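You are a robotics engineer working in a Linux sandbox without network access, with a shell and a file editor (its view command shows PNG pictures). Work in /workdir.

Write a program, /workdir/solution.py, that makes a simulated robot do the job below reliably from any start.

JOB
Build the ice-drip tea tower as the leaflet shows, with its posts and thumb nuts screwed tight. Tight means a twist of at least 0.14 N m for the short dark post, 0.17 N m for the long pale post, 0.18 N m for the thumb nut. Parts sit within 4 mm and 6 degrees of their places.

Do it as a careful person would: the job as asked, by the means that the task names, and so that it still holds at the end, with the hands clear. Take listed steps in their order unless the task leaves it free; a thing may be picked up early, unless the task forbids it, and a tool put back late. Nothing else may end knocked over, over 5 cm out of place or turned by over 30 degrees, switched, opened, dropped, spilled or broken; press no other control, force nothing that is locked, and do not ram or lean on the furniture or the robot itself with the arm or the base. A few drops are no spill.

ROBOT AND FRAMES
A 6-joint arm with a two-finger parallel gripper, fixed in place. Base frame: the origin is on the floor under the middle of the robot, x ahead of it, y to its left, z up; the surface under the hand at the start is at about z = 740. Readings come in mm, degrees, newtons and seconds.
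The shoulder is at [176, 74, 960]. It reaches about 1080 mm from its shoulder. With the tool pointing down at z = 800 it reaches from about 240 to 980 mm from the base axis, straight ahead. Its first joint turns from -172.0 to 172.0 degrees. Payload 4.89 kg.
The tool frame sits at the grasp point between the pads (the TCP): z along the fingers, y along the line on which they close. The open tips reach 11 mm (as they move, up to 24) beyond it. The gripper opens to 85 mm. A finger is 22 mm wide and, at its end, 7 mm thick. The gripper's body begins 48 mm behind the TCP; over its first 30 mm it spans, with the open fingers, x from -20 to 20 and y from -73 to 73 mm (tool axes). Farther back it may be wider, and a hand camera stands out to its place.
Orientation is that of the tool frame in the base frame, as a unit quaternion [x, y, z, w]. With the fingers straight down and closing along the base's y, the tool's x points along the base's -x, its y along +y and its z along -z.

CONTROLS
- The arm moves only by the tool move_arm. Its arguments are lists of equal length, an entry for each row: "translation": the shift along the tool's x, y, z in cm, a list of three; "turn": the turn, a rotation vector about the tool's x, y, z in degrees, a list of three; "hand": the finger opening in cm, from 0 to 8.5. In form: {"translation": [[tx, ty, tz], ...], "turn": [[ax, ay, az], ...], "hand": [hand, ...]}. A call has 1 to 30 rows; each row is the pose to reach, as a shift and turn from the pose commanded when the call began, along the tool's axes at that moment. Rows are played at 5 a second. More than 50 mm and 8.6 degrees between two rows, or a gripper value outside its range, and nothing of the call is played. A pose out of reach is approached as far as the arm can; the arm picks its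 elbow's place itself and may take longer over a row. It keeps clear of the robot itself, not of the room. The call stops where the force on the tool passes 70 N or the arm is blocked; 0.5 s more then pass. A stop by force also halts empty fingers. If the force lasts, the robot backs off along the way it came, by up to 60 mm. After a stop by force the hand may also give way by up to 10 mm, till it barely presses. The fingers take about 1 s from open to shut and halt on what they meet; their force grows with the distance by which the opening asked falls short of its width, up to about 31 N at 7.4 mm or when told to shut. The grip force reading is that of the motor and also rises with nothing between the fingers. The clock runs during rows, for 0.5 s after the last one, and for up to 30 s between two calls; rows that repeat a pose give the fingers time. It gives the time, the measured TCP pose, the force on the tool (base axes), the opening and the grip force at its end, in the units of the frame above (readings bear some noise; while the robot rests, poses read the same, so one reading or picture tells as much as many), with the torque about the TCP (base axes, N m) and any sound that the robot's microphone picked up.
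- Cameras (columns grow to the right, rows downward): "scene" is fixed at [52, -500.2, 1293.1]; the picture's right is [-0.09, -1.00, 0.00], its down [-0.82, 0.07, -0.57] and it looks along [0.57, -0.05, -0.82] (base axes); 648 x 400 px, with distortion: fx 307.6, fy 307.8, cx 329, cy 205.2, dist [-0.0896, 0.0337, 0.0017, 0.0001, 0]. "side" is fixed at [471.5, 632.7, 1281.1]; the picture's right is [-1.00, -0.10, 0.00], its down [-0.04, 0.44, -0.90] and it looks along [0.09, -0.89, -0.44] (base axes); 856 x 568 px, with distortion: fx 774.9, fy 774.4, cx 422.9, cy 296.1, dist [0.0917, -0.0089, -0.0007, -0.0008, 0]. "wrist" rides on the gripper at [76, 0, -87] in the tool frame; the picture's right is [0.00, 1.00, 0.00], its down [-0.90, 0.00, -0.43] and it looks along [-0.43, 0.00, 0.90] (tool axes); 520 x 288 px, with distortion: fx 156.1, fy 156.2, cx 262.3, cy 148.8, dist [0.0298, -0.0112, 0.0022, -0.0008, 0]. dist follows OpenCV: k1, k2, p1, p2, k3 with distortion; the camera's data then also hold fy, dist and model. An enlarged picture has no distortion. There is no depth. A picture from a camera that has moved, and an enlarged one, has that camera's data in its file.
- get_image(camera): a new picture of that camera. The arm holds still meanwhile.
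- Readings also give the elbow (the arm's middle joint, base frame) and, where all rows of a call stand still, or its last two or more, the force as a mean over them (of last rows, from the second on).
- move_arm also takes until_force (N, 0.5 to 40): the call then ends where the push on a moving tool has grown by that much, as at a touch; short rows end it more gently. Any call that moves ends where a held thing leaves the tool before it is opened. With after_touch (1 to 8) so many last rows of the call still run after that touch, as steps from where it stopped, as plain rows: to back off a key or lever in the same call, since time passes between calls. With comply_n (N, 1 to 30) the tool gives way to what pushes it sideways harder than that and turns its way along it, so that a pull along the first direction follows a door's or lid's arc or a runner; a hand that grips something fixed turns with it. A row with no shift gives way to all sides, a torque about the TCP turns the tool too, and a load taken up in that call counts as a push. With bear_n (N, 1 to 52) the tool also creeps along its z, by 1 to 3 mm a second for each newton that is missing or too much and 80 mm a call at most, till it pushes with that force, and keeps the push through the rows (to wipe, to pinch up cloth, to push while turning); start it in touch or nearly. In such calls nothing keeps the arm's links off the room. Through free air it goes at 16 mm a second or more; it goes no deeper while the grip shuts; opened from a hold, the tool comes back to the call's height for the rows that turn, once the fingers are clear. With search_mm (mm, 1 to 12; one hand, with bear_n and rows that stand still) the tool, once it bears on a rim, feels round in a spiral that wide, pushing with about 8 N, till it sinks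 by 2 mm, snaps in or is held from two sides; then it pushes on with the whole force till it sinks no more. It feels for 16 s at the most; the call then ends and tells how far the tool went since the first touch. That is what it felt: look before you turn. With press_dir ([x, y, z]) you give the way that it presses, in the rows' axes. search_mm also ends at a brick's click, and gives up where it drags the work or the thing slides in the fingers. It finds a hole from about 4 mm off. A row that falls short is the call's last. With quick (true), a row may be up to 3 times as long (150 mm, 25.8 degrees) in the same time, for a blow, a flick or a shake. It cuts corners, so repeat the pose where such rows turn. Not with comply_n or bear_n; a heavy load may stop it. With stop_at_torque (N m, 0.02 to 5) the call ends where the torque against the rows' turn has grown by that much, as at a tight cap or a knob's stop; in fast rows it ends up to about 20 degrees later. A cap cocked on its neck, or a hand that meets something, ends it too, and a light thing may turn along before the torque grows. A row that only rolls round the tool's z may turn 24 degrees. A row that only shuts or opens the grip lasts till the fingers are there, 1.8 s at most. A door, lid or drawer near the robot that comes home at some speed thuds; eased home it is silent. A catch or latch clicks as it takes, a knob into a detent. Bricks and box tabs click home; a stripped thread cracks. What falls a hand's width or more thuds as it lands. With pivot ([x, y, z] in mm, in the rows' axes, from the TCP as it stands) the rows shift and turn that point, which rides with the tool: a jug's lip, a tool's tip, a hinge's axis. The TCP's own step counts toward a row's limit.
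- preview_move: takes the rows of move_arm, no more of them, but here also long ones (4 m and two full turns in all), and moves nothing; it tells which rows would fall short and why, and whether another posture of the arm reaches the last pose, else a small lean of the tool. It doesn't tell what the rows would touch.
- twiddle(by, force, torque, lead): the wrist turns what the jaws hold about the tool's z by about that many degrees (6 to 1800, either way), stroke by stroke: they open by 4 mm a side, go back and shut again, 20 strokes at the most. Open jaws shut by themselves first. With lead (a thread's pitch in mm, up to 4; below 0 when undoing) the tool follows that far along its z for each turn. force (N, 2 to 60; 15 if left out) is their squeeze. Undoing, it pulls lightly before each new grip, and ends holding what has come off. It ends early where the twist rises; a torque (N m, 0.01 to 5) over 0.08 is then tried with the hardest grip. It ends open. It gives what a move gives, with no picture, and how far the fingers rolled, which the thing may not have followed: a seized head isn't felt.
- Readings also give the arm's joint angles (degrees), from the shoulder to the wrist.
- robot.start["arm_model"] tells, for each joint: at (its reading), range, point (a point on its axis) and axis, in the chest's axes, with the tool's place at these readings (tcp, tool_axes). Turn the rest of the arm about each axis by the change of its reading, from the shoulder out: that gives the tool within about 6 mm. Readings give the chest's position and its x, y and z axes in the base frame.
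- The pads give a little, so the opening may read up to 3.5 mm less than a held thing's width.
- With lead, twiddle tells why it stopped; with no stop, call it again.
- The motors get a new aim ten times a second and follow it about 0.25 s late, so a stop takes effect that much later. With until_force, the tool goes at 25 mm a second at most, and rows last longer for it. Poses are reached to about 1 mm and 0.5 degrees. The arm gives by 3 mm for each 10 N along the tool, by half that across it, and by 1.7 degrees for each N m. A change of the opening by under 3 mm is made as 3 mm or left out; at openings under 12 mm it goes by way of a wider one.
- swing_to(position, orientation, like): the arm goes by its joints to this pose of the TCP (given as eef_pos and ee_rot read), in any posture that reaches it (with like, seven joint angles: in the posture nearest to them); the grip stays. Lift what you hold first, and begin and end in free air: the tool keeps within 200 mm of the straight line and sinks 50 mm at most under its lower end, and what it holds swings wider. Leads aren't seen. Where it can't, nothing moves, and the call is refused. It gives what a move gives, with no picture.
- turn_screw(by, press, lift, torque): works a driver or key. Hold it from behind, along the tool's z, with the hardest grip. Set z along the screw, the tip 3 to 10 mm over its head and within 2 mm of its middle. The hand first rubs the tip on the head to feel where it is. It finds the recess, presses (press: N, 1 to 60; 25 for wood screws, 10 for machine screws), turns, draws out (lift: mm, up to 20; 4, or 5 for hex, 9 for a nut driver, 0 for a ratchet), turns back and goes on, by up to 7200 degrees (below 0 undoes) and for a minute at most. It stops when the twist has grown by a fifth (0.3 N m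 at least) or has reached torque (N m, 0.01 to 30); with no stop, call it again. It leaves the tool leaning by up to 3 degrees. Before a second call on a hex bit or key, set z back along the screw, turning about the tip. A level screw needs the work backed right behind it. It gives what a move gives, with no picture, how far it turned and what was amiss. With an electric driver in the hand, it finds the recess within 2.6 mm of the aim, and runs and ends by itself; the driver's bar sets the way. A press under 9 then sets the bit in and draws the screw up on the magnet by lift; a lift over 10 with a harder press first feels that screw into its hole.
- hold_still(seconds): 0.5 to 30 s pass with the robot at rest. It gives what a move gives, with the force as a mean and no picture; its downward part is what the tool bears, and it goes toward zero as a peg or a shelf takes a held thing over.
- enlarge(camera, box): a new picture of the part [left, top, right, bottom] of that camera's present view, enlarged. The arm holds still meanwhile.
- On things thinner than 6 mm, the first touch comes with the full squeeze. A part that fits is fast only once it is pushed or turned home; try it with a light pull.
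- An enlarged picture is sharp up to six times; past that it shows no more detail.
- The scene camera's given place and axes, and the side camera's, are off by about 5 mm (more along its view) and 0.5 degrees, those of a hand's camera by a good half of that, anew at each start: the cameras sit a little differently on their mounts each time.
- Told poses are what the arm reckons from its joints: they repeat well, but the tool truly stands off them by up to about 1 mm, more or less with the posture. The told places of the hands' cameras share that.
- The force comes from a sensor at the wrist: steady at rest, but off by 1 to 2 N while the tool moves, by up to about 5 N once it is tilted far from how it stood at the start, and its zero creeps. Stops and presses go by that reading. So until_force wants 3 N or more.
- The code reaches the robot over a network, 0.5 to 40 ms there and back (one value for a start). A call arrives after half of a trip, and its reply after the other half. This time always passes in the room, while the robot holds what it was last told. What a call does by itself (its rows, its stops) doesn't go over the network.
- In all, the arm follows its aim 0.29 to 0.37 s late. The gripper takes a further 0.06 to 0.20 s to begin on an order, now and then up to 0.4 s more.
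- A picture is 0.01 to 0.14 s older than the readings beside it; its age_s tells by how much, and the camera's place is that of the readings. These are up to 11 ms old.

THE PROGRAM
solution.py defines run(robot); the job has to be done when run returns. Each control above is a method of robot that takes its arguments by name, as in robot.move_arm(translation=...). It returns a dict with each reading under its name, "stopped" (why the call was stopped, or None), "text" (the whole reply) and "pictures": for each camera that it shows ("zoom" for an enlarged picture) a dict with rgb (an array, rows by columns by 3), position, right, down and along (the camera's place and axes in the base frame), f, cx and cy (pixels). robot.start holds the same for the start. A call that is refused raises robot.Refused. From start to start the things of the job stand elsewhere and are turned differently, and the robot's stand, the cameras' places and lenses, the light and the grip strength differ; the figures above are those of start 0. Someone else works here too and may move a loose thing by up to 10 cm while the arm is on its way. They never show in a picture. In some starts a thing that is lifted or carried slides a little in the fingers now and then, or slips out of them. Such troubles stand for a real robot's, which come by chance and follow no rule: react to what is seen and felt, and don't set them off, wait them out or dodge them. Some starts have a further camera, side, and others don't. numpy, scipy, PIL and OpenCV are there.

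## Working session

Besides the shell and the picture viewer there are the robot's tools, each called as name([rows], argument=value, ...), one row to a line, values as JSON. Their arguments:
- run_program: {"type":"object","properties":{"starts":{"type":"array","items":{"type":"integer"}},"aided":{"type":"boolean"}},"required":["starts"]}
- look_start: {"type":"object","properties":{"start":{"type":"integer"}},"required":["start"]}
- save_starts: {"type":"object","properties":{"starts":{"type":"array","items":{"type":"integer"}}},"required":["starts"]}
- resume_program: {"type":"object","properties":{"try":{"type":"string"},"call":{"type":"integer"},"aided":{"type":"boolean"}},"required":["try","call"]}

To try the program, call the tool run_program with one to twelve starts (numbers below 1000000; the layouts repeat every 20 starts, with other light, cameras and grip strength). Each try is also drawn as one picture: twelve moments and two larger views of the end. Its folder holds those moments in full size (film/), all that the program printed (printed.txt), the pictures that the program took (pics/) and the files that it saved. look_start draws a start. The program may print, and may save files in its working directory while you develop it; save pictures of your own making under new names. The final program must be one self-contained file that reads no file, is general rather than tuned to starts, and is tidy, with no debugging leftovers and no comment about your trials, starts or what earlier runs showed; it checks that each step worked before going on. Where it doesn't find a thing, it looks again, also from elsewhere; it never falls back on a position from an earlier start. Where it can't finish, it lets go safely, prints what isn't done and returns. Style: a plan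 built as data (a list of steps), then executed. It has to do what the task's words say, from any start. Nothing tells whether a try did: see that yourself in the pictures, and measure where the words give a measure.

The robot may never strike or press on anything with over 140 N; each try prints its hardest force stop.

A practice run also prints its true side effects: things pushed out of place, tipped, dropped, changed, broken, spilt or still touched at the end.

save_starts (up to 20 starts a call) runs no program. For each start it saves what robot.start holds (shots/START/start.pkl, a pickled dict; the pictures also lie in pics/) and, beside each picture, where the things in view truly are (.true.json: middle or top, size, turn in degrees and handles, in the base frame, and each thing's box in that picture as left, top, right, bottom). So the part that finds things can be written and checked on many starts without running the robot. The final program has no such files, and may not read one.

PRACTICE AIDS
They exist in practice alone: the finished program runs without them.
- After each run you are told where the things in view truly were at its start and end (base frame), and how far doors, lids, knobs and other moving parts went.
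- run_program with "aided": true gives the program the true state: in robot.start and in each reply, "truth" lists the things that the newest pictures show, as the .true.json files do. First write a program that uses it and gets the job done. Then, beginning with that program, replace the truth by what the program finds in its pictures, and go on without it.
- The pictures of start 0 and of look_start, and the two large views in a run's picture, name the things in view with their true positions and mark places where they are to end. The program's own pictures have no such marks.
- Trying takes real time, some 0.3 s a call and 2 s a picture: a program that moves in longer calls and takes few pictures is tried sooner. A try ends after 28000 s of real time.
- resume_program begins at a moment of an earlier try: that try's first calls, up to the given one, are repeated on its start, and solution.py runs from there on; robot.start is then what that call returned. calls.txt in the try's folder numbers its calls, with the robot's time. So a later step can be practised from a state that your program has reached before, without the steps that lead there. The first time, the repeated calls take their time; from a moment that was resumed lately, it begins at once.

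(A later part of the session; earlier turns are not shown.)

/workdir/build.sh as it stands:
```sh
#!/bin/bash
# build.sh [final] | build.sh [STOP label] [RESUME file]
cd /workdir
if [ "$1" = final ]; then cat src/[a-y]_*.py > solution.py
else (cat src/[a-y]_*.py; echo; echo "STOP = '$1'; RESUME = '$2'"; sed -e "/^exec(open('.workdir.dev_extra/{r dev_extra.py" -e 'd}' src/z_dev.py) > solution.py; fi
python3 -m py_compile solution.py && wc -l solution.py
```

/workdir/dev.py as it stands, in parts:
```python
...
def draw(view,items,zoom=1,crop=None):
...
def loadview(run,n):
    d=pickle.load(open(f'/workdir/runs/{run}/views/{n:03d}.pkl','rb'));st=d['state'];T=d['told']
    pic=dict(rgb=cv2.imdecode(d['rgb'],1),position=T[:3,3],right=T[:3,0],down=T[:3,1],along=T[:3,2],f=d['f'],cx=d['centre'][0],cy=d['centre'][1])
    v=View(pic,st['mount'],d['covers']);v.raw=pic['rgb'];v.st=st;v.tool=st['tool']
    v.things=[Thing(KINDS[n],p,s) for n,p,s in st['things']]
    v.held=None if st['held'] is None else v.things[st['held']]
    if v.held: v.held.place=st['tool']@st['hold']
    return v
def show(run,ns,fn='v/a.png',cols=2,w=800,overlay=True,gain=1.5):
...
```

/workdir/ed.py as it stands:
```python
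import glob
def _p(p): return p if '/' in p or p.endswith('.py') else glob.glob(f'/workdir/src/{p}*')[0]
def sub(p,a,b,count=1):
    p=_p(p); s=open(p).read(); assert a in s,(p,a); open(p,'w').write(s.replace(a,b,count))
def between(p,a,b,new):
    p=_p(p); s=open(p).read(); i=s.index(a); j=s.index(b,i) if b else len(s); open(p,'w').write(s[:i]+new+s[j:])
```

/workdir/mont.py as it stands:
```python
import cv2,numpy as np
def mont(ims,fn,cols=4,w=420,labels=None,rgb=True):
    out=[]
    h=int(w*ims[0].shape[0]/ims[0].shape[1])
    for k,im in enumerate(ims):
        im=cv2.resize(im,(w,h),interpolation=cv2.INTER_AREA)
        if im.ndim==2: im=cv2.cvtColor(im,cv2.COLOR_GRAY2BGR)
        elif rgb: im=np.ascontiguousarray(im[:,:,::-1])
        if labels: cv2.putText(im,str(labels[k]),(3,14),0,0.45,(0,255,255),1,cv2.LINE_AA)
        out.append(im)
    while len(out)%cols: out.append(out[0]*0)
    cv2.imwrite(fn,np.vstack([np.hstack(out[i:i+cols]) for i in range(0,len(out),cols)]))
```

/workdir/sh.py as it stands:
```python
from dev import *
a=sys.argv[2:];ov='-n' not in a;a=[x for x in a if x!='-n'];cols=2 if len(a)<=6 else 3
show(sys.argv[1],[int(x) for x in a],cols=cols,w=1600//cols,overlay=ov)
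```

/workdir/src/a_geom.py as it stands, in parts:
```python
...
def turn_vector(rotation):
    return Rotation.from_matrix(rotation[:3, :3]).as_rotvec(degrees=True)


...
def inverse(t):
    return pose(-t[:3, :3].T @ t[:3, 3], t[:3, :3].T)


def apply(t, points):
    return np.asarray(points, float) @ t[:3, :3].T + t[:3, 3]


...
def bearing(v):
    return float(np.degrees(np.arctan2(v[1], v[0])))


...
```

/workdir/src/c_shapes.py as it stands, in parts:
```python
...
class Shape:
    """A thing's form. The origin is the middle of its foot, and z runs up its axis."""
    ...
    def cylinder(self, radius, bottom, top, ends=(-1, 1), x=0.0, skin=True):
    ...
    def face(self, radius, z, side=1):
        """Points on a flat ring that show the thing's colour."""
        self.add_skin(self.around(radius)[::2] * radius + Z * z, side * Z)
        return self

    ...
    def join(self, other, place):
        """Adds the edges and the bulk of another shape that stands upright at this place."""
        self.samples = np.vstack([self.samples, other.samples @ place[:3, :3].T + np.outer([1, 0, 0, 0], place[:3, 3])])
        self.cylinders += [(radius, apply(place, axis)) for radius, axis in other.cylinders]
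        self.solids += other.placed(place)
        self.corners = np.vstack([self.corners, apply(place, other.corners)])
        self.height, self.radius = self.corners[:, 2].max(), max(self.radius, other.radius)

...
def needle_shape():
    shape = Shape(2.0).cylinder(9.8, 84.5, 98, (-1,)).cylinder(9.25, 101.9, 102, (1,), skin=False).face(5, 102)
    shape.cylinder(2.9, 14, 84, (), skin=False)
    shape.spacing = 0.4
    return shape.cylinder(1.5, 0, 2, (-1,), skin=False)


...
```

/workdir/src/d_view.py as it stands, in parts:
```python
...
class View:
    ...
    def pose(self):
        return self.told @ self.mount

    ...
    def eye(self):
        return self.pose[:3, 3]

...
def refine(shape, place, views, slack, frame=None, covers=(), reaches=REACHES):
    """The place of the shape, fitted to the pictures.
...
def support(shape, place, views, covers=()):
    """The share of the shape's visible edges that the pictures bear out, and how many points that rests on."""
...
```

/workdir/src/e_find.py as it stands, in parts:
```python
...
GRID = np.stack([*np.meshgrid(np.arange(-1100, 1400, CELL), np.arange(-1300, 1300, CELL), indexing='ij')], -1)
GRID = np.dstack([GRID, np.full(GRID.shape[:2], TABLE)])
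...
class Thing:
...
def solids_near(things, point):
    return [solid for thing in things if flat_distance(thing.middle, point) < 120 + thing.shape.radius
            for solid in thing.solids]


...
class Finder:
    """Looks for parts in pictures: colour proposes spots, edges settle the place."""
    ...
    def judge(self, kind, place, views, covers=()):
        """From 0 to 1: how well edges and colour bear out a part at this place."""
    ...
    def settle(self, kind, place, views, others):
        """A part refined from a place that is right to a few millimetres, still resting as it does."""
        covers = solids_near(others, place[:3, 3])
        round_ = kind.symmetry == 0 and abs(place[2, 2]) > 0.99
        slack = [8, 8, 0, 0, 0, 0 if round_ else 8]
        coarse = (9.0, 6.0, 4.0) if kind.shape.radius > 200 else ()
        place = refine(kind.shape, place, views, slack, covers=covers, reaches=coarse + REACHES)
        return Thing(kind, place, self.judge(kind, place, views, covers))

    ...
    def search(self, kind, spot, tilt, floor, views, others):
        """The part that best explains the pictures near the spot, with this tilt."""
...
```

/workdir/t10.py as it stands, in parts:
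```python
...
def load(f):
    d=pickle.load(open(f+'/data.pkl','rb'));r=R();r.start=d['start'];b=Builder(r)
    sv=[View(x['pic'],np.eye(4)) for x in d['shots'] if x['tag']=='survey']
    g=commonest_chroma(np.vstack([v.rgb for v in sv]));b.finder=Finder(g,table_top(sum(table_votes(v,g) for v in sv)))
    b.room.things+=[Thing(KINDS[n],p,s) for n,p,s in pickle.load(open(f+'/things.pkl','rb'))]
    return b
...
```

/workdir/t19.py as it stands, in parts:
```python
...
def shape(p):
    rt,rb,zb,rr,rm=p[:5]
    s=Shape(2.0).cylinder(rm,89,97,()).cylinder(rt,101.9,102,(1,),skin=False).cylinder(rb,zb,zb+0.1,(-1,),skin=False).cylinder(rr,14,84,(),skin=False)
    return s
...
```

```bash
cd /workdir && grep -n "member.*shelf\|confirm.*shelf" runs/013_start5[267]/log.txt | cut -c1-170 | head -30; cat meas.py | head -40; python3 - <<'E'
import json,glob
for t in json.load(open(glob.glob('/workdir/shots/0/pics/*scene*.true.json')[0]))[:40] if isinstance(json.load(open(glob.glob('/workdir/shots/0/pics/*scene*.true.json')[0])),list) else []:
    print({k:v for k,v in t.items() if k in('name','size')})
E
```

```text
runs/013_start52/log.txt:125:[ 357.4 c141 p49]     confirm view49 True <shelf [ 970.4 -229.   757. ] tilt0 s0.86> moved [-0.1 -0.1  0. ] 0.1 TRUE d[0.6 1.  0. ] tilt0
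runs/013_start52/log.txt:126:[ 358.9 c143 p50]     confirm view50 True <shelf [ 970.3 -228.8  757. ] tilt0 s0.80> moved [-0.1  0.3  0. ] 0.1 TRUE d[0.7 0.8 0. ] tilt0
runs/013_start52/log.txt:128:[ 360.7 c145 p51]     confirm view51 True <shelf [ 970.5 -228.9  757. ] tilt0 s0.86> moved [ 0.2 -0.1  0. ] -0.1 TRUE d[0.5 0.9 0. ] tilt0
runs/013_start52/log.txt:139:[ 387.8 c161 p55]    member (view54,view55) shelf 0.89 on base [ -0.2  -0.5 102. ] tilt0.0 TRUE d[ 0.5 -0.1  0. ] tilt0
runs/013_start52/log.txt:140:[ 387.8 c161 p55]    member (view54,view55) shelf 0.89 on base [ -0.2  -0.4 101.8] tilt0.5 TRUE d[ 0.5 -0.1  0.2] tilt0
runs/013_start52/log.txt:273:[ 808.9 c308 p100]     confirm view100 True <shelf [ 893.5 -182.4  757. ] tilt0 s0.83> moved [-0.3 -0.3  0. ] 0.0 TRUE d[0.5 0.4 0. ] tilt0
runs/013_start52/log.txt:274:[ 810.5 c310 p101]     confirm view101 True <shelf [ 894.  -182.2  757. ] tilt0 s0.86> moved [0.5 0.2 0. ] -0.1 TRUE d[-0.   0.2  0. ] tilt0
runs/013_start52/log.txt:276:[ 812.3 c312 p102]     confirm view102 True <shelf [ 894.2 -182.2  757. ] tilt0 s0.85> moved [ 0.2 -0.   0. ] 0.0 TRUE d[-0.2  0.2  0. ] tilt
runs/013_start52/log.txt:287:[ 838.8 c328 p106]    member (view105,view106) shelf 0.87 on base [ -0.2  -0.5 206. ] tilt0.0 TRUE d[ 0.4 -0.1  0. ] tilt0
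runs/013_start52/log.txt:288:[ 838.8 c328 p106]    member (view105,view106) shelf 0.87 on base [ -0.3  -0.5 205.7] tilt0.8 TRUE d[ 0.4 -0.1  0.3] tilt0
runs/013_start56/log.txt:129:[ 391.6 c148 p51]     confirm view51 True <shelf [ 784.  -337.5  757. ] tilt0 s0.87> moved [-0.1  0.4  0. ] -0.1 TRUE d[0.  0.5 0. ] tilt0
runs/013_start56/log.txt:130:[ 393.1 c150 p52]     confirm view52 True <shelf [ 784.6 -337.9  757. ] tilt0 s0.86> moved [ 0.7 -0.4  0. ] -0.1 TRUE d[-0.6  0.9  0. ] tilt0
runs/013_start56/log.txt:132:[ 394.8 c152 p53]     confirm view53 True <shelf [ 784.5 -338.1  757. ] tilt0 s0.82> moved [-0.2 -0.1  0. ] 0.0 TRUE d[-0.5  1.1  0. ] tilt0
runs/013_start56/log.txt:143:[ 421.8 c168 p57]    member (view56,view57) shelf 0.83 on base [ -0.5  -0.3 102. ] tilt0.0 TRUE d[ 0.  -0.2  0. ] tilt0
runs/013_start56/log.txt:144:[ 421.8 c168 p57]    member (view56,view57) shelf 0.84 on base [ -0.5  -0.2 101.8] tilt0.4 TRUE d[ 0.  -0.2  0.2] tilt0
runs/013_start56/log.txt:277:[ 806.7 c309 p102]     confirm view102 True <shelf [ 723.3 -271.1  757. ] tilt0 s0.84> moved [-0.1  0.1  0. ] 0.0 TRUE d[0.7 0.1 0. ] tilt0
runs/013_start56/log.txt:278:[ 808.2 c311 p103]     confirm view103 True <shelf [ 723.7 -271.6  757. ] tilt0 s0.84> moved [ 0.4 -0.5  0. ] -0.1 TRUE d[0.3 0.6 0. ] tilt0
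runs/013_start56/log.txt:280:[ 809.9 c313 p104]     confirm view104 True <shelf [ 723.8 -271.5  757. ] tilt0 s0.78> moved [0.1 0.  0. ] -0.0 TRUE d[0.2 0.5 0. ] tilt0
runs/013_start56/log.txt:291:[ 836.8 c329 p108]    member (view107,view108) shelf 0.88 on base [ -0.3  -0.7 206. ] tilt0.0 TRUE d[-0.  -0.2  0. ] tilt0
runs/013_start56/log.txt:292:[ 836.8 c329 p108]    member (view107,view108) shelf 0.89 on base [ -0.3  -0.8 205.9] tilt1.3 TRUE d[-0.  -0.2  0.1] tilt0
runs/013_start57/log.txt:144:[ 431.9 c166 p55]     confirm view55 True <shelf [ 841.6 -267.9  757. ] tilt0 s0.78> moved [ 0.6 -0.3  0. ] 0.1 TRUE d[ 0.4 -0.1  0. ] tilt0
runs/013_start57/log.txt:145:[ 433.4 c168 p56]     confirm view56 True <shelf [ 841.5 -268.4  757. ] tilt0 s0.83> moved [-0.1 -0.5  0. ] -0.1 TRUE d[0.5 0.4 0. ] tilt0
runs/013_start57/log.txt:147:[ 435.2 c170 p57]     confirm view57 True <shelf [ 841.4 -268.3  757. ] tilt0 s0.85> moved [-0.1  0.1  0. ] 0.0 TRUE d[0.6 0.3 0. ] tilt0
runs/013_start57/log.txt:158:[ 464.4 c187 p61]    member (view60,view61) shelf 0.79 on base [  0.1  -1.2 102. ] tilt0.0 TRUE d[0.6 0.  0. ] tilt0
runs/013_start57/log.txt:159:[ 464.4 c187 p61]    member (view60,view61) shelf 0.79 on base [  0.1  -1.  102.1] tilt0.9 TRUE d[ 0.6 -0.  -0.1] tilt0
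runs/013_start57/log.txt:322:[ 944.0 c366 p114]     confirm view114 True <shelf [ 767.  -217.2  757. ] tilt0 s0.80> moved [ 0.4 -0.2  0. ] -0.1 TRUE d[0.  0.2 0. ] tilt0
runs/013_start57/log.txt:323:[ 945.6 c368 p115]     confirm view115 True <shelf [ 766.9 -217.5  757. ] tilt0 s0.84> moved [-0.  -0.3  0. ] -0.0 TRUE d[0.1 0.5 0. ] tilt0
runs/013_start57/log.txt:325:[ 947.5 c370 p116]     confirm view116 True <shelf [ 767.2 -217.8  757. ] tilt0 s0.83> moved [ 0.3 -0.3  0. ] -0.0 TRUE d[-0.2  0.8  0. ] til
runs/013_start57/log.txt:336:[ 977.2 c387 p120]    member (view119,view120) shelf 0.83 on base [ -0.8  -0.5 206. ] tilt0.0 TRUE d[0.7 0.1 0. ] tilt0
runs/013_start57/log.txt:337:[ 977.2 c387 p120]    member (view119,view120) shelf 0.84 on base [ -0.8  -0.4 205.6] tilt0.8 TRUE d[0.8 0.1 0.4] tilt0
import cv2,numpy as np,pickle
def projz(c,P):
    d=P-c['position']
    z=d@c['along']
    return np.stack([c['f']*(d@c['right'])/z+c['cx'],c['f']*(d@c['down'])/z+c['cy']],-1)
def warp(c,o,a,b,ra,rb,s=6,grid=10,gain=1.6):
    A=np.arange(ra[0],ra[1],1/s);B=np.arange(rb[1],rb[0],-1/s)
    P=np.array(o)+A[None,:,None]*np.array(a)+B[:,None,None]*np.array(b)
    uv=projz(c,P).astype(np.float32)
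    im=cv2.remap(c['rgb'],uv[...,0],uv[...,1],cv2.INTER_CUBIC)
    im=(255*np.clip(im/255*gain,0,1)**0.8).astype(np.uint8)
    ov=im.copy()
    for x in range(int(np.ceil(ra[0]/grid))*grid,int(ra[1]),grid):
        u=int((x-ra[0])*s);cv2.line(ov,(u,0),(u,im.shape[0]),(255,255,0),1);cv2.putText(im,str(x),(u+2,im.shape[0]-4),0,0.4,(255,255,0),1)
    for y in range(int(np.ceil(rb[0]/grid))*grid,int(rb[1]),grid):
        v=int((rb[1]-y)*s);cv2.line(ov,(0,v),(im.shape[1],v),(255,255,0),1);cv2.putText(im,str(y),(2,v-2),0,0.4,(255,255,0),1)
    return cv2.addWeighted(im,0.7,ov,0.3,0)
def side(c,t,**k):
    o=np.array([*t['centre'][:2],740.]);d=o-c['position'];d[2]=0;d/=np.linalg.norm(d)
    return warp(c,o,[d[1],-d[0],0],[0,0,1],**k)
```

```bash
cd /workdir && python3 sh.py 013_start57 155 156 163 164; python3 - <<'E'
from dev import *
for run,ns in (('013_start57',(14,60,119,155,156,163,164,165)),('013_start56',(141,142,148,149,150))):
  for n in ns:
    v=loadview(run,n);print(n,v.f,v.centre,v.size,v.eye.round(0),(inverse(v.tool)@v.told)[:3,3],turn_vector(inverse(v.tool)@v.told))
E
ls runs/013_start57/pics | tail -3
```

```text
14 404.0 [269.1 228.7] [520 289] [ 672. -352. 1013.] [ 75.76   0.33 -86.3 ] [-19.98 -20.13  88.35]
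60 331.3 [253.9 218.6] [520 289] [ 629. -309. 1088.] [ 76.15  -0.32 -86.25] [-19.92 -20.01  88.33]
119 331.3 [252.8 218.6] [520 289] [ 629. -308. 1191.] [ 76.66  -0.39 -85.97] [-20.06 -20.09  88.42]
155 478.2 [262.   51.6] [520 289] [ 558. -323. 1133.] [ 76.41  -0.03 -85.82] [-19.86 -20.02  88.38]
156 331.1 [252.8 216.4] [520 289] [ 630. -310. 1273.] [ 76.4   -0.05 -86.19] [-19.98 -20.04  88.3 ]
163 331.3 [251.9 220.7] [520 289] [ 629. -309. 1249.] [ 76.46   0.11 -86.01] [-19.99 -20.09  88.34]
164 329.0 [254.  219.1] [520 289] [ 584. -454. 1249.] [ 76.31   0.04 -85.91] [-20.08 -20.    88.35]
165 318.0 [259.  253.7] [520 289] [ 662. -330. 1246.] [ 75.98  -0.16 -86.34] [-19.86 -20.03  88.43]
141 351.6 [245.9 221. ] [520 289] [ 578. -393. 1233.] [ 76.47   0.12 -86.3 ] [-20.   -19.97  88.55]
142 349.1 [245.9 221.5] [520 289] [ 514. -537. 1231.] [ 76.47  -0.11 -85.83] [-19.96 -19.88  88.5 ]
148 348.8 [247.  219.2] [520 289] [ 578. -393. 1279.] [ 76.33  -0.11 -85.94] [-19.96 -19.96  88.47]
149 349.1 [245.9 221.5] [520 289] [ 516. -537. 1279.] [ 76.11  -0.05 -85.9 ] [-19.95 -19.9   88.47]
150 280.9 [273.1 247.1] [520 289] [ 610. -418. 1285.] [ 76.21  -0.12 -85.95] [-20.08 -20.04  88.59]
649_zoom.png
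651_zoom.json
651_zoom.png
```

View /workdir/v/a.png

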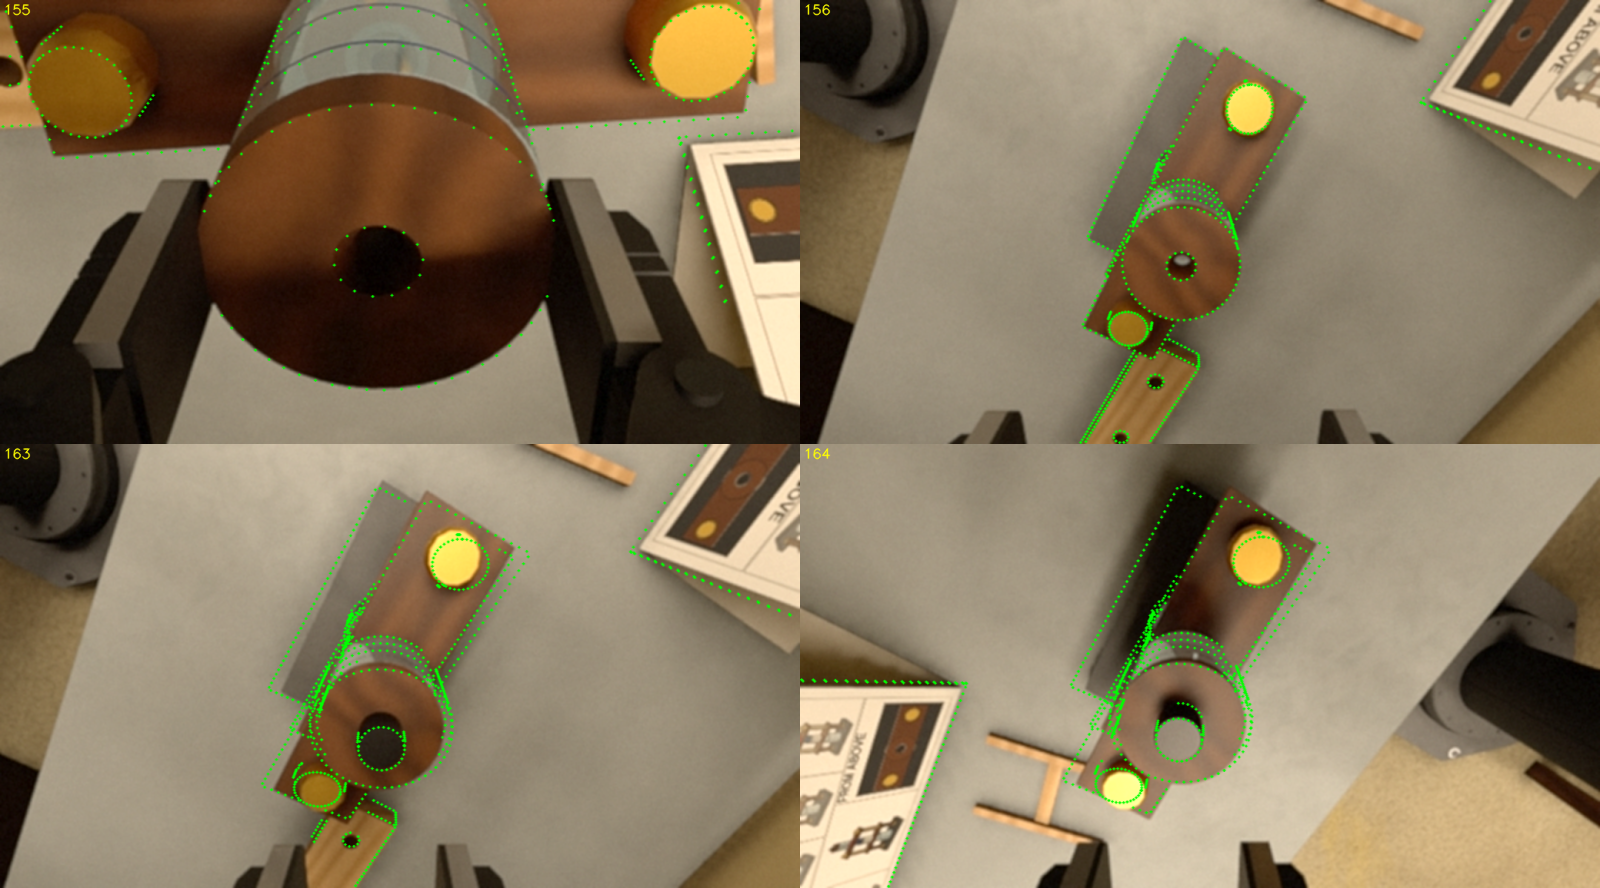

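```bash
cd /workdir && python3 - <<'E'
from dev import *
for n in (40,80,119,140,150,156,163):
    v=loadview('013_start57',n);R=v.things[v.st['built']['base']].place[:3,:3];print(n,np.abs(R@R.T-np.eye(3)).max())
from ed import *
sub('a_geom','''    return pose(-t[:3, :3].T @ t[:3, 3], t[:3, :3].T)''','''    return np.linalg.inv(t)''')
E
grep -n "lid\|needle" runs/013_start52/log.txt | grep -v "^\[  *[0-9]\{1,2\}\.[0-9] " | cut -c1-190 | tail -22;  grep -n "> put" runs/013_start5[267]/log.txt | awk '{print $1,$2,$3,$4,$7,$8,$9}' | cut -c10- | column -c 200
```

```text
40 3.3306690738754696e-15
80 6.673750441166248e-11
119 4.409279505956931e-07
140 0.00010727276817834586
150 0.0029004920709205795
156 0.026644551349380263
163 0.2787337851439242
16:[  43.2 c35 p17]      <lid [ 293.4 -511.2  748.5] tilt0 s0.87>
25:[  43.2 c35 p17]      <needle [ 550.5 -741.1  796. ] tilt0 s0.67>
393:[1352.9 c448 p140] > put lid
394:[1352.9 c448 p140]  > choose lid
395:[1352.9 c448 p140]  < choose (<grasp lid yaw280 lean0 skew0 open76 along0>,None) 
396:[1352.9 c448 p140]  > take <grasp lid yaw280 lean0 skew0 open76 along0>
397:[1359.6 c451 p141]     confirm view141 True <lid [ 293.5 -511.1  748.5] tilt0 s0.88> moved [0.1 0.1 0. ] 0.0 TRUE d[ 0.5  0.1 -0.5] tilt0
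398:[1361.2 c453 p142]     confirm view142 True <lid [ 293.4 -510.9  748.5] tilt0 s0.87> moved [-0.1  0.2  0. ] 0.0 TRUE d[ 0.6 -0.1 -0.5] tilt0
400:[1362.8 c455 p143]     confirm view143 True <lid [ 293.2 -510.9  748.5] tilt0 s0.88> moved [-0.2 -0.1  0. ] 0.0 TRUE d[ 0.8 -0.1 -0.5] tilt0
403:[1367.0 c458 p143]  > insert lid
411:[1387.7 c471 p147]    member (view146,view147) lid 0.83 on base [ -1.2  -0.3 284. ] tilt0.0 TRUE d[ 0.7  0.7 -0.5] tilt0
412:[1387.7 c471 p147]    member (view146,view147) lid 0.84 on base [ -1.3  -0.2 284.4] tilt0.5 TRUE d[ 0.7  0.7 -0.9] tilt0
413:[1387.7 c471 p147] > put needle
414:[1387.7 c471 p147]  > choose needle
415:[1387.7 c471 p147]  < choose (<grasp needle yaw288 lean12 skew12 open40 along0>,None) 
416:[1387.7 c471 p147]  > take <grasp needle yaw288 lean12 skew12 open40 along0>
417:[1393.6 c473 p148]     confirm view148 True <needle [ 550.3 -740.6  796. ] tilt0 s0.43> moved [-0.2  0.6  0. ] 0.0 TRUE d[0.7 1.6 0. ] tilt2
418:[1394.5 c475 p149]     confirm view149 True <needle [ 549.9 -740.8  796. ] tilt0 s0.45> moved [-0.4 -0.2  0. ] 0.0 TRUE d[1.1 1.8 0. ] tilt2
420:[1396.5 c477 p150]     confirm view150 True <needle [ 550.8 -740.7  796. ] tilt0 s0.44> moved [0.9 0.1 0. ] 0.0 TRUE d[0.2 1.7 0. ] tilt2
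423:[1399.2 c479 p150]  > insert needle
432:[1425.6 c493 p154]    member (view153,view154) needle 0.86 on base [ -0.7   0.5 217. ] tilt0.0 TRUE d[0.2 0.7 0. ] tilt0
433:[1425.6 c493 p154]    member (view153,view154) needle 0.86 on base [ -0.3   1.3 216.5] tilt0.5 TRUE d[0.6 0.9 0.5] tilt0bash: column: command not found
```

```bash
cd /workdir && python3 - <<'E'
from dev import *
ims=[]
for run,ns in (('013_start57',(159,160,161)),('013_start52',(149,150,152)),('013_start56',(136,137,138))):
    show(run,ns,fn=f'v/{run}.png',cols=3,w=533,gain=2.0)
    ims.append(cv2.imread(f'v/{run}.png'))
cv2.imwrite('v/a.png',np.vstack(ims))
E
for r in 52 56 57; do grep "> put" runs/013_start$r/log.txt | sed 's/\[ *\([0-9]*\)\..*put /\1 /' | tr '\n' ';'; echo; done; grep -h "cpu[0-9][0-9]*\.[0-9]" runs/013_start5[267]/log.txt | cut -c1-130 | tail -30
```

```text
43 first dark post;184 second dark post;319 beaker;350 lower shelf;387 first pale post;527 second pale post;669 lower ring;704 leaf funnel;737 basket;773 drip plate;805 upper shelf;838 first nut;1037 second nut;1256 upper ring;1287 ice funnel;1352 lid;1387 needle;
58 first dark post;223 second dark post;356 beaker;388 lower shelf;421 first pale post;559 second pale post;671 lower ring;709 leaf funnel;741 basket;772 drip plate;803 upper shelf;836 first nut;1055 second nut;1274 upper ring;1305 ice funnel;1370 lid;
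65 first dark post;209 second dark post;398 beaker;429 lower shelf;464 first pale post;603 second pale post;745 lower ring;784 leaf funnel;874 basket;907 drip plate;940 upper shelf;977 first nut;1195 second nut;1396 upper ring;1428 ice funnel;1463 lid;1498 needle;
[  27.7 c27 p13]  < scan_table (view1,view2,view3,view4,view5,view6) cpu1.7
[  43.2 c35 p17] < survey <base [ 637.  -358.6  756.5] tilt0 s0.70> cpu9.9
[ 184.6 c76 p29]  < choose (<grasp dark post yaw23 lean-36 skew54 open49 along-12>,T[ 600. -140.  740.]) cpu1.6
[1425.6 c493 p154] < put None cpu9.0
[  26.5 c27 p13]  < scan_table (view1,view2,view3,view4,view5,view6) cpu1.7
[  58.1 c40 p19]  < look_for True cpu2.8
[  58.1 c40 p19] < survey <base [ 546.5 -465.1  756.5] tilt0 s0.81> cpu12.8
[  58.1 c40 p19]  < choose (<grasp dark post yaw-134 lean-36 skew54 open49 along0>,T[760.  40. 740.]) cpu1.5
[ 671.9 c221 p73]  < choose (<grasp ring yaw262 lean0 skew0 open62 along0>,None) cpu3.7
[ 709.3 c243 p80] < put None cpu4.9
[  30.4 c28 p13]  < scan_table (view1,view2,view3,view4,view5,view6) cpu1.7
[  65.5 c41 p19]  < look_for True cpu2.3
[  65.5 c41 p19] < survey <base [ 608.8 -382.9  756.5] tilt0 s0.54> cpu15.2
[  65.5 c41 p19]  < choose (<grasp dark post yaw312 lean24 skew66 open49 along0>,T[780.  40. 740.]) cpu1.6
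[ 209.1 c83 p31] < put None cpu3.1
[ 745.3 c243 p77]  < choose (<grasp ring yaw274 lean0 skew0 open62 along0>,None) cpu3.9
[ 784.1 c266 p84] < put None cpu5.1
[ 816.9 c284 p88]  < choose (<grasp leaf funnel yaw281 lean36 skew54 open68 along0>,T[ 160. -620.  740.]) cpu4.2
[ 874.9 c320 p99] < put None cpu6.5
```

View /workdir/v/a.png

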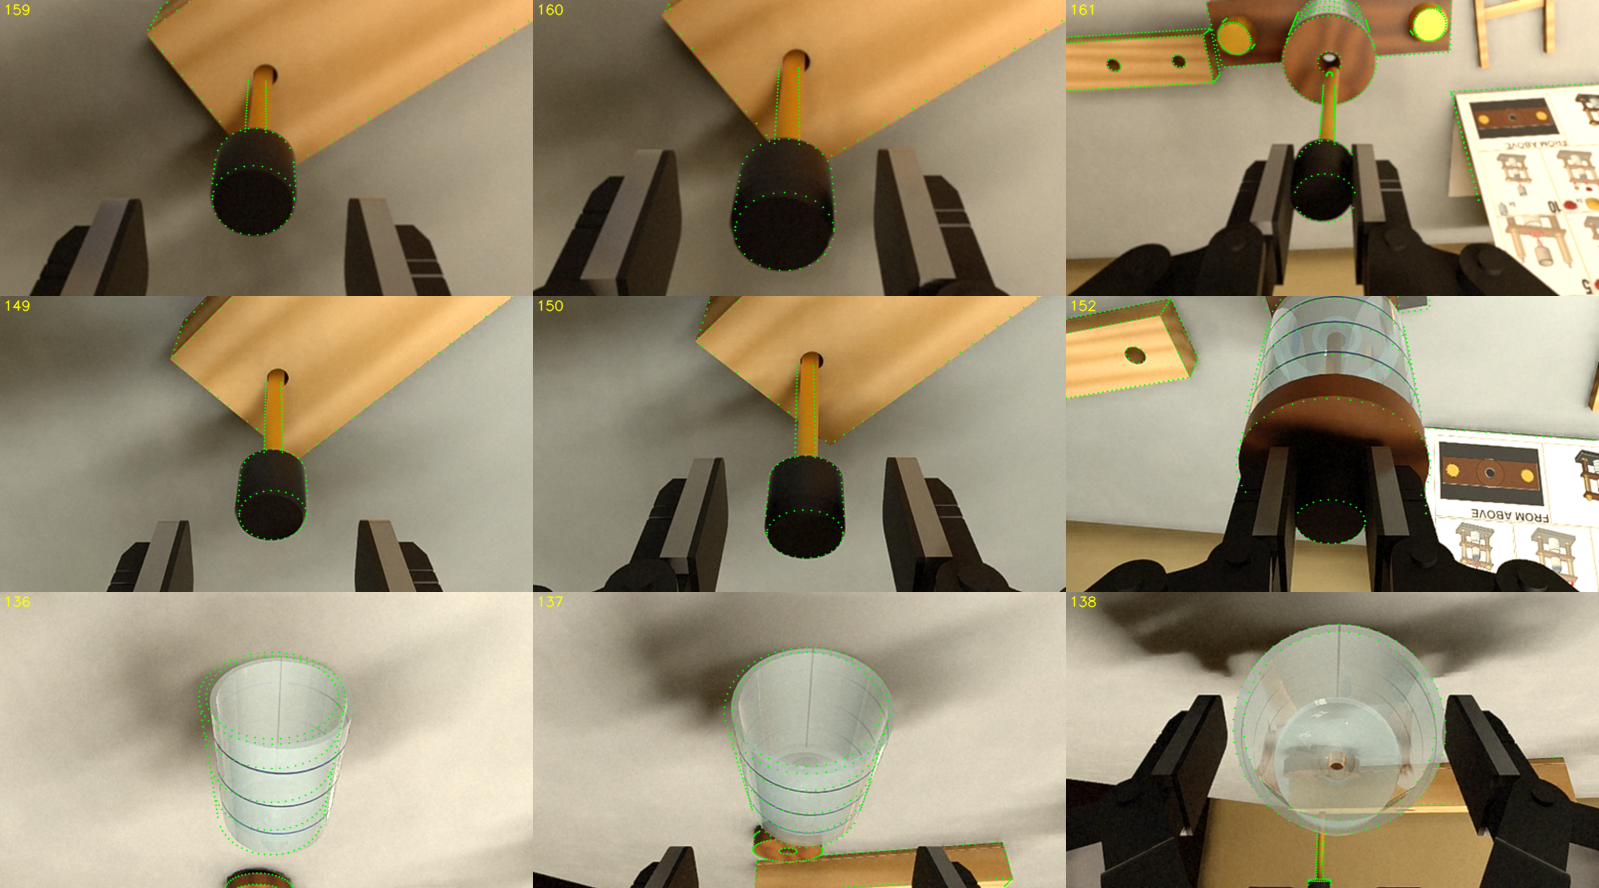

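```bash
cd /workdir && cat > t25.py <<'E'
from dev import *
import re
for run in ('013_start57','013_start52','011_start0','011_start21'):
    for l in open(f'runs/{run}/log.txt'):
        if (m:=re.search(r'confirm view(\d+) True <needle',l)):
            v=loadview(run,int(m[1]));p=[t for t in v.things if t.name=='needle'][0];oth=[t for t in v.things if t is not p]
            F=Finder(v.st['grey'],np.ones(GRID.shape[:2],bool));cov=solids_near(oth,p.middle)
            tr=[t for t in v.st['truth'] if 'needle' in t['name']][0]
            out=[]
            for s in (0,0.15,0.4,2):
                pl=refine(p.shape,p.place,[v],[8,8,0,s,s,0],covers=cov);t=Thing(p.kind,pl)
                out.append(f"{F.judge(p.kind,pl,[v],cov):.2f} tilt{t.tilt:.1f}@{bearing(pl[:3,2]):4.0f} d{(tr['centre']-t.middle)[:2].round(1)}")
            print(run,m[1],' | '.join(out))
E
python3 t25.py
```

```text
013_start57 158 0.40 tilt0.0@   0 d[1.2 0.8] | 0.46 tilt0.5@-174 d[0.5 0.8] | 0.62 tilt1.4@-160 d[0.2 0.5] | 0.71 tilt4.0@-108 d[ 0.4 -1.8]
013_start57 159 0.39 tilt0.0@   0 d[0.9 0.7] | 0.45 tilt0.5@-173 d[0.3 0.7] | 0.66 tilt1.5@-163 d[-0.   0.5] | 0.72 tilt4.4@-106 d[ 0.2 -2.2]
013_start57 160 0.33 tilt0.0@   0 d[0.9 0.6] | 0.45 tilt0.6@-173 d[0.4 0.6] | 0.59 tilt1.5@-160 d[0.2 0.4] | 0.65 tilt4.3@-107 d[ 0.4 -2.2]
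013_start52 148 0.43 tilt0.0@   0 d[0.7 1.6] | 0.54 tilt0.4@-164 d[0.5 1.5] | 0.68 tilt1.2@-161 d[0.2 1.4] | 0.75 tilt4.0@ -93 d[ 0.9 -1.1]
013_start52 149 0.45 tilt0.0@   0 d[1.1 1.8] | 0.55 tilt0.4@-163 d[0.5 1.6] | 0.68 tilt1.2@-159 d[0.3 1.5] | 0.74 tilt4.0@ -94 d[ 1.  -0.9]
013_start52 150 0.44 tilt0.0@   0 d[0.2 1.7] | 0.56 tilt0.5@-163 d[0.2 1.5] | 0.70 tilt1.2@-161 d[0.1 1.3] | 0.70 tilt4.2@ -91 d[ 0.8 -1.2]
011_start0 168 0.40 tilt0.0@   0 d[1.2 1.3] | 0.51 tilt0.5@-176 d[0.8 1.3] | 0.64 tilt1.3@-163 d[0.6 1. ] | 0.68 tilt4.1@-108 d[ 0.6 -1.4]
011_start0 169 0.41 tilt0.0@   0 d[1.2 0.9] | 0.48 tilt0.4@-177 d[0.9 0.8] | 0.63 tilt1.3@-166 d[0.7 0.6] | 0.69 tilt4.3@-107 d[ 0.7 -2.1]
011_start0 170 0.40 tilt0.0@   0 d[1.1 1.2] | 0.55 tilt0.6@-173 d[0.7 1.2] | 0.64 tilt1.3@-163 d[0.6 1. ] | 0.67 tilt4.2@-107 d[ 0.7 -1.5]
011_start21 172 0.42 tilt0.0@   0 d[1. 2.] | 0.51 tilt0.4@ 179 d[0.4 2.1] | 0.62 tilt1.2@-164 d[0.2 1.9] | 0.75 tilt4.4@-111 d[-0.  -0.8]
011_start21 173 0.43 tilt0.0@   0 d[0.8 2.3] | 0.52 tilt0.4@-180 d[0.6 2.3] | 0.63 tilt1.1@-172 d[0.4 2.2] | 0.73 tilt4.4@-111 d[ 0.1 -0.7]
011_start21 174 0.41 tilt0.0@   0 d[1.  1.9] | 0.54 tilt0.5@ 179 d[0.7 1.9] | 0.64 tilt1.1@-169 d[0.5 1.7] | 0.69 tilt4.4@-111 d[ 0.3 -1. ]
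```

```bash
cd /workdir && cat > t26.py <<'E'
from dev import *
import re
from scipy.optimize import minimize
D=[]
for run in ('013_start57','013_start52','011_start0','011_start21'):
    for l in open(f'runs/{run}/log.txt'):
        if (m:=re.search(r'confirm view(\d+) True <needle',l)):
            v=loadview(run,int(m[1]));p=[t for t in v.things if t.name=='needle'][0];oth=[t for t in v.things if t is not p]
            tr=[t for t in v.st['truth'] if 'needle' in t['name']][0]
            D.append((v,p,solids_near(oth,p.middle),tr))
print(D[0][3])
def mk(rs,rk,z0,rt,zt):
    shape = Shape(2.0).cylinder(rk, z0, 98, (-1,)).cylinder(rt, zt-0.1, zt, (1,), skin=False).face(5, 102)
    shape.cylinder(rs, 14, 84, (), skin=False)
    return shape
for par in [(2.9,9.8,84.5,9.25,102),(2.7,9.8,84.5,9.25,102),(2.5,9.8,84.5,9.25,102),(2.9,9.8,84,9.25,102),(2.9,9.8,83,9.25,102),(2.9,10,84,9.25,102),(2.9,10,83,9.25,102),(2.9,10,83,9.5,102),(2.7,10,83.5,9.3,102),(2.9,9.8,82,9.25,102)]:
    sh=mk(*par);R=[]
    for v,p,cov,tr in D:
        pl=refine(sh,p.place,[v],[8,8,0,3,3,0],covers=cov);pl=refine(sh,pl,[v],[8,8,0,3,3,0],covers=cov);t=Thing(p.kind,pl)
        R.append([support(sh,pl,[v],cov)[0],t.tilt,bearing(-pl[:3,2]),*(tr['centre']-t.middle)[:2]])
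    print(par,np.mean(R,0),np.std(R,0))
E
python3 t26.py; python3 - <<'E'
from dev import *
v=loadview('013_start52',150);p=[t for t in v.things if t.name=='needle'][0]
pl=refine(p.shape,p.place,[v],[8,8,0,.4,.4,0])
a=draw(v,[(p.shape,pl)],5,(apply(pl,Z*72),42));b=draw(v,[],5,(apply(pl,Z*72),42))
im=np.hstack([a,(255*(b/255.)**0.5).astype(np.uint8)])
cv2.imwrite('v/a.png',cv2.resize(im,(1500,750))[...,::-1])
E
```

```text
{'name': 'valve needle', 'centre': [393.0, -710.0, 796.0], 'size': [20.0, 20.0, 102.0], 'yaw': -135.0, 'tilt': 2, 'foot_top_z': [745.0, 847.0]}
(2.9, 9.8, 84.5, 9.25, 102) [ 0.75  4.51 76.96  0.54 -1.63] [0.04 0.13 7.35 0.34 0.51]
(2.7, 9.8, 84.5, 9.25, 102) [ 0.71  4.76 77.11  0.51 -1.81] [0.04 0.14 7.66 0.38 0.5 ]
(2.5, 9.8, 84.5, 9.25, 102) [ 0.64  4.81 76.3   0.44 -1.83] [0.04 0.13 7.55 0.39 0.5 ]
(2.9, 9.8, 84, 9.25, 102) [ 0.75  3.84 73.55  0.47 -0.95] [0.04 0.13 7.18 0.27 0.52]
(2.9, 9.8, 83, 9.25, 102) [ 0.7   2.51 59.3   0.32  0.51] [0.04 0.42 8.49 0.2  0.64]
(2.9, 10, 84, 9.25, 102) [ 0.73  3.2  67.59  0.41 -0.25] [0.05 0.16 8.21 0.21 0.46]
(2.9, 10, 83, 9.25, 102) [ 0.68  1.78 39.65  0.21  1.53] [0.04 0.26 6.24 0.28 0.62]
(2.9, 10, 83, 9.5, 102) [ 0.65  2.5  39.31  0.23  1.52] [ 0.03  0.78 38.92  0.23  1.23]
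(2.7, 10, 83.5, 9.3, 102) [ 0.65  2.77 62.72  0.34  0.32] [0.04 0.38 8.23 0.21 0.53]
(2.9, 9.8, 82, 9.25, 102) [ 0.67  1.72 22.49  0.22  1.86] [ 0.04  0.61 26.77  0.33  0.96]
```

View /workdir/v/a.png

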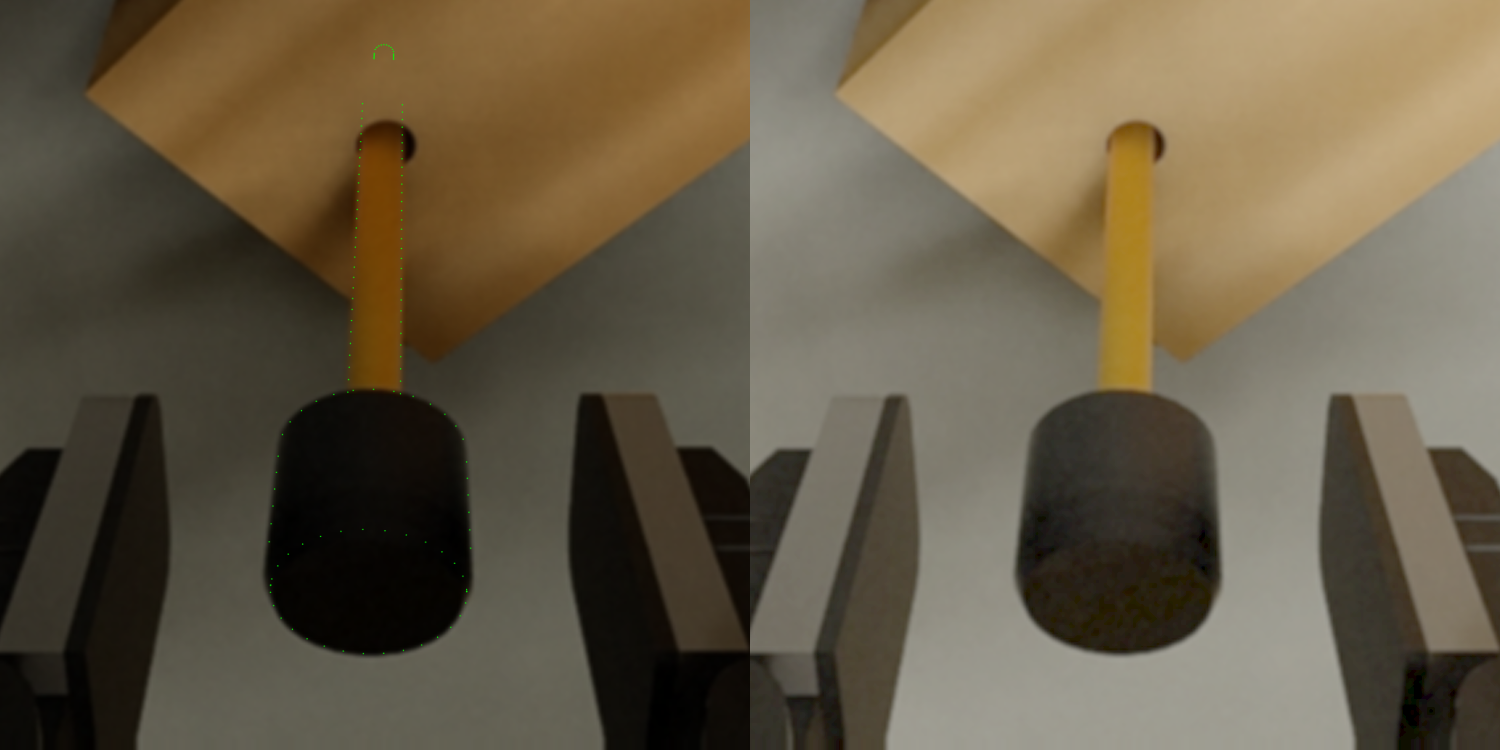

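```bash
cd /workdir && python3 - <<'E'
from ed import *
sub('c_shapes','cylinder(9.8, 84.5, 98, (-1,))','cylinder(9.9, 83.6, 98, (-1,))')
sub('e_find','''        slack = [8, 8, 0, 0, 0, 0 if round_ else 8]
''','''        lean = 0.4 * (kind.name == 'needle')
        slack = [8, 8, 0, lean, lean, 0 if round_ else 8]
''')
E
./build.sh
```

```text
2007 solution.py
```

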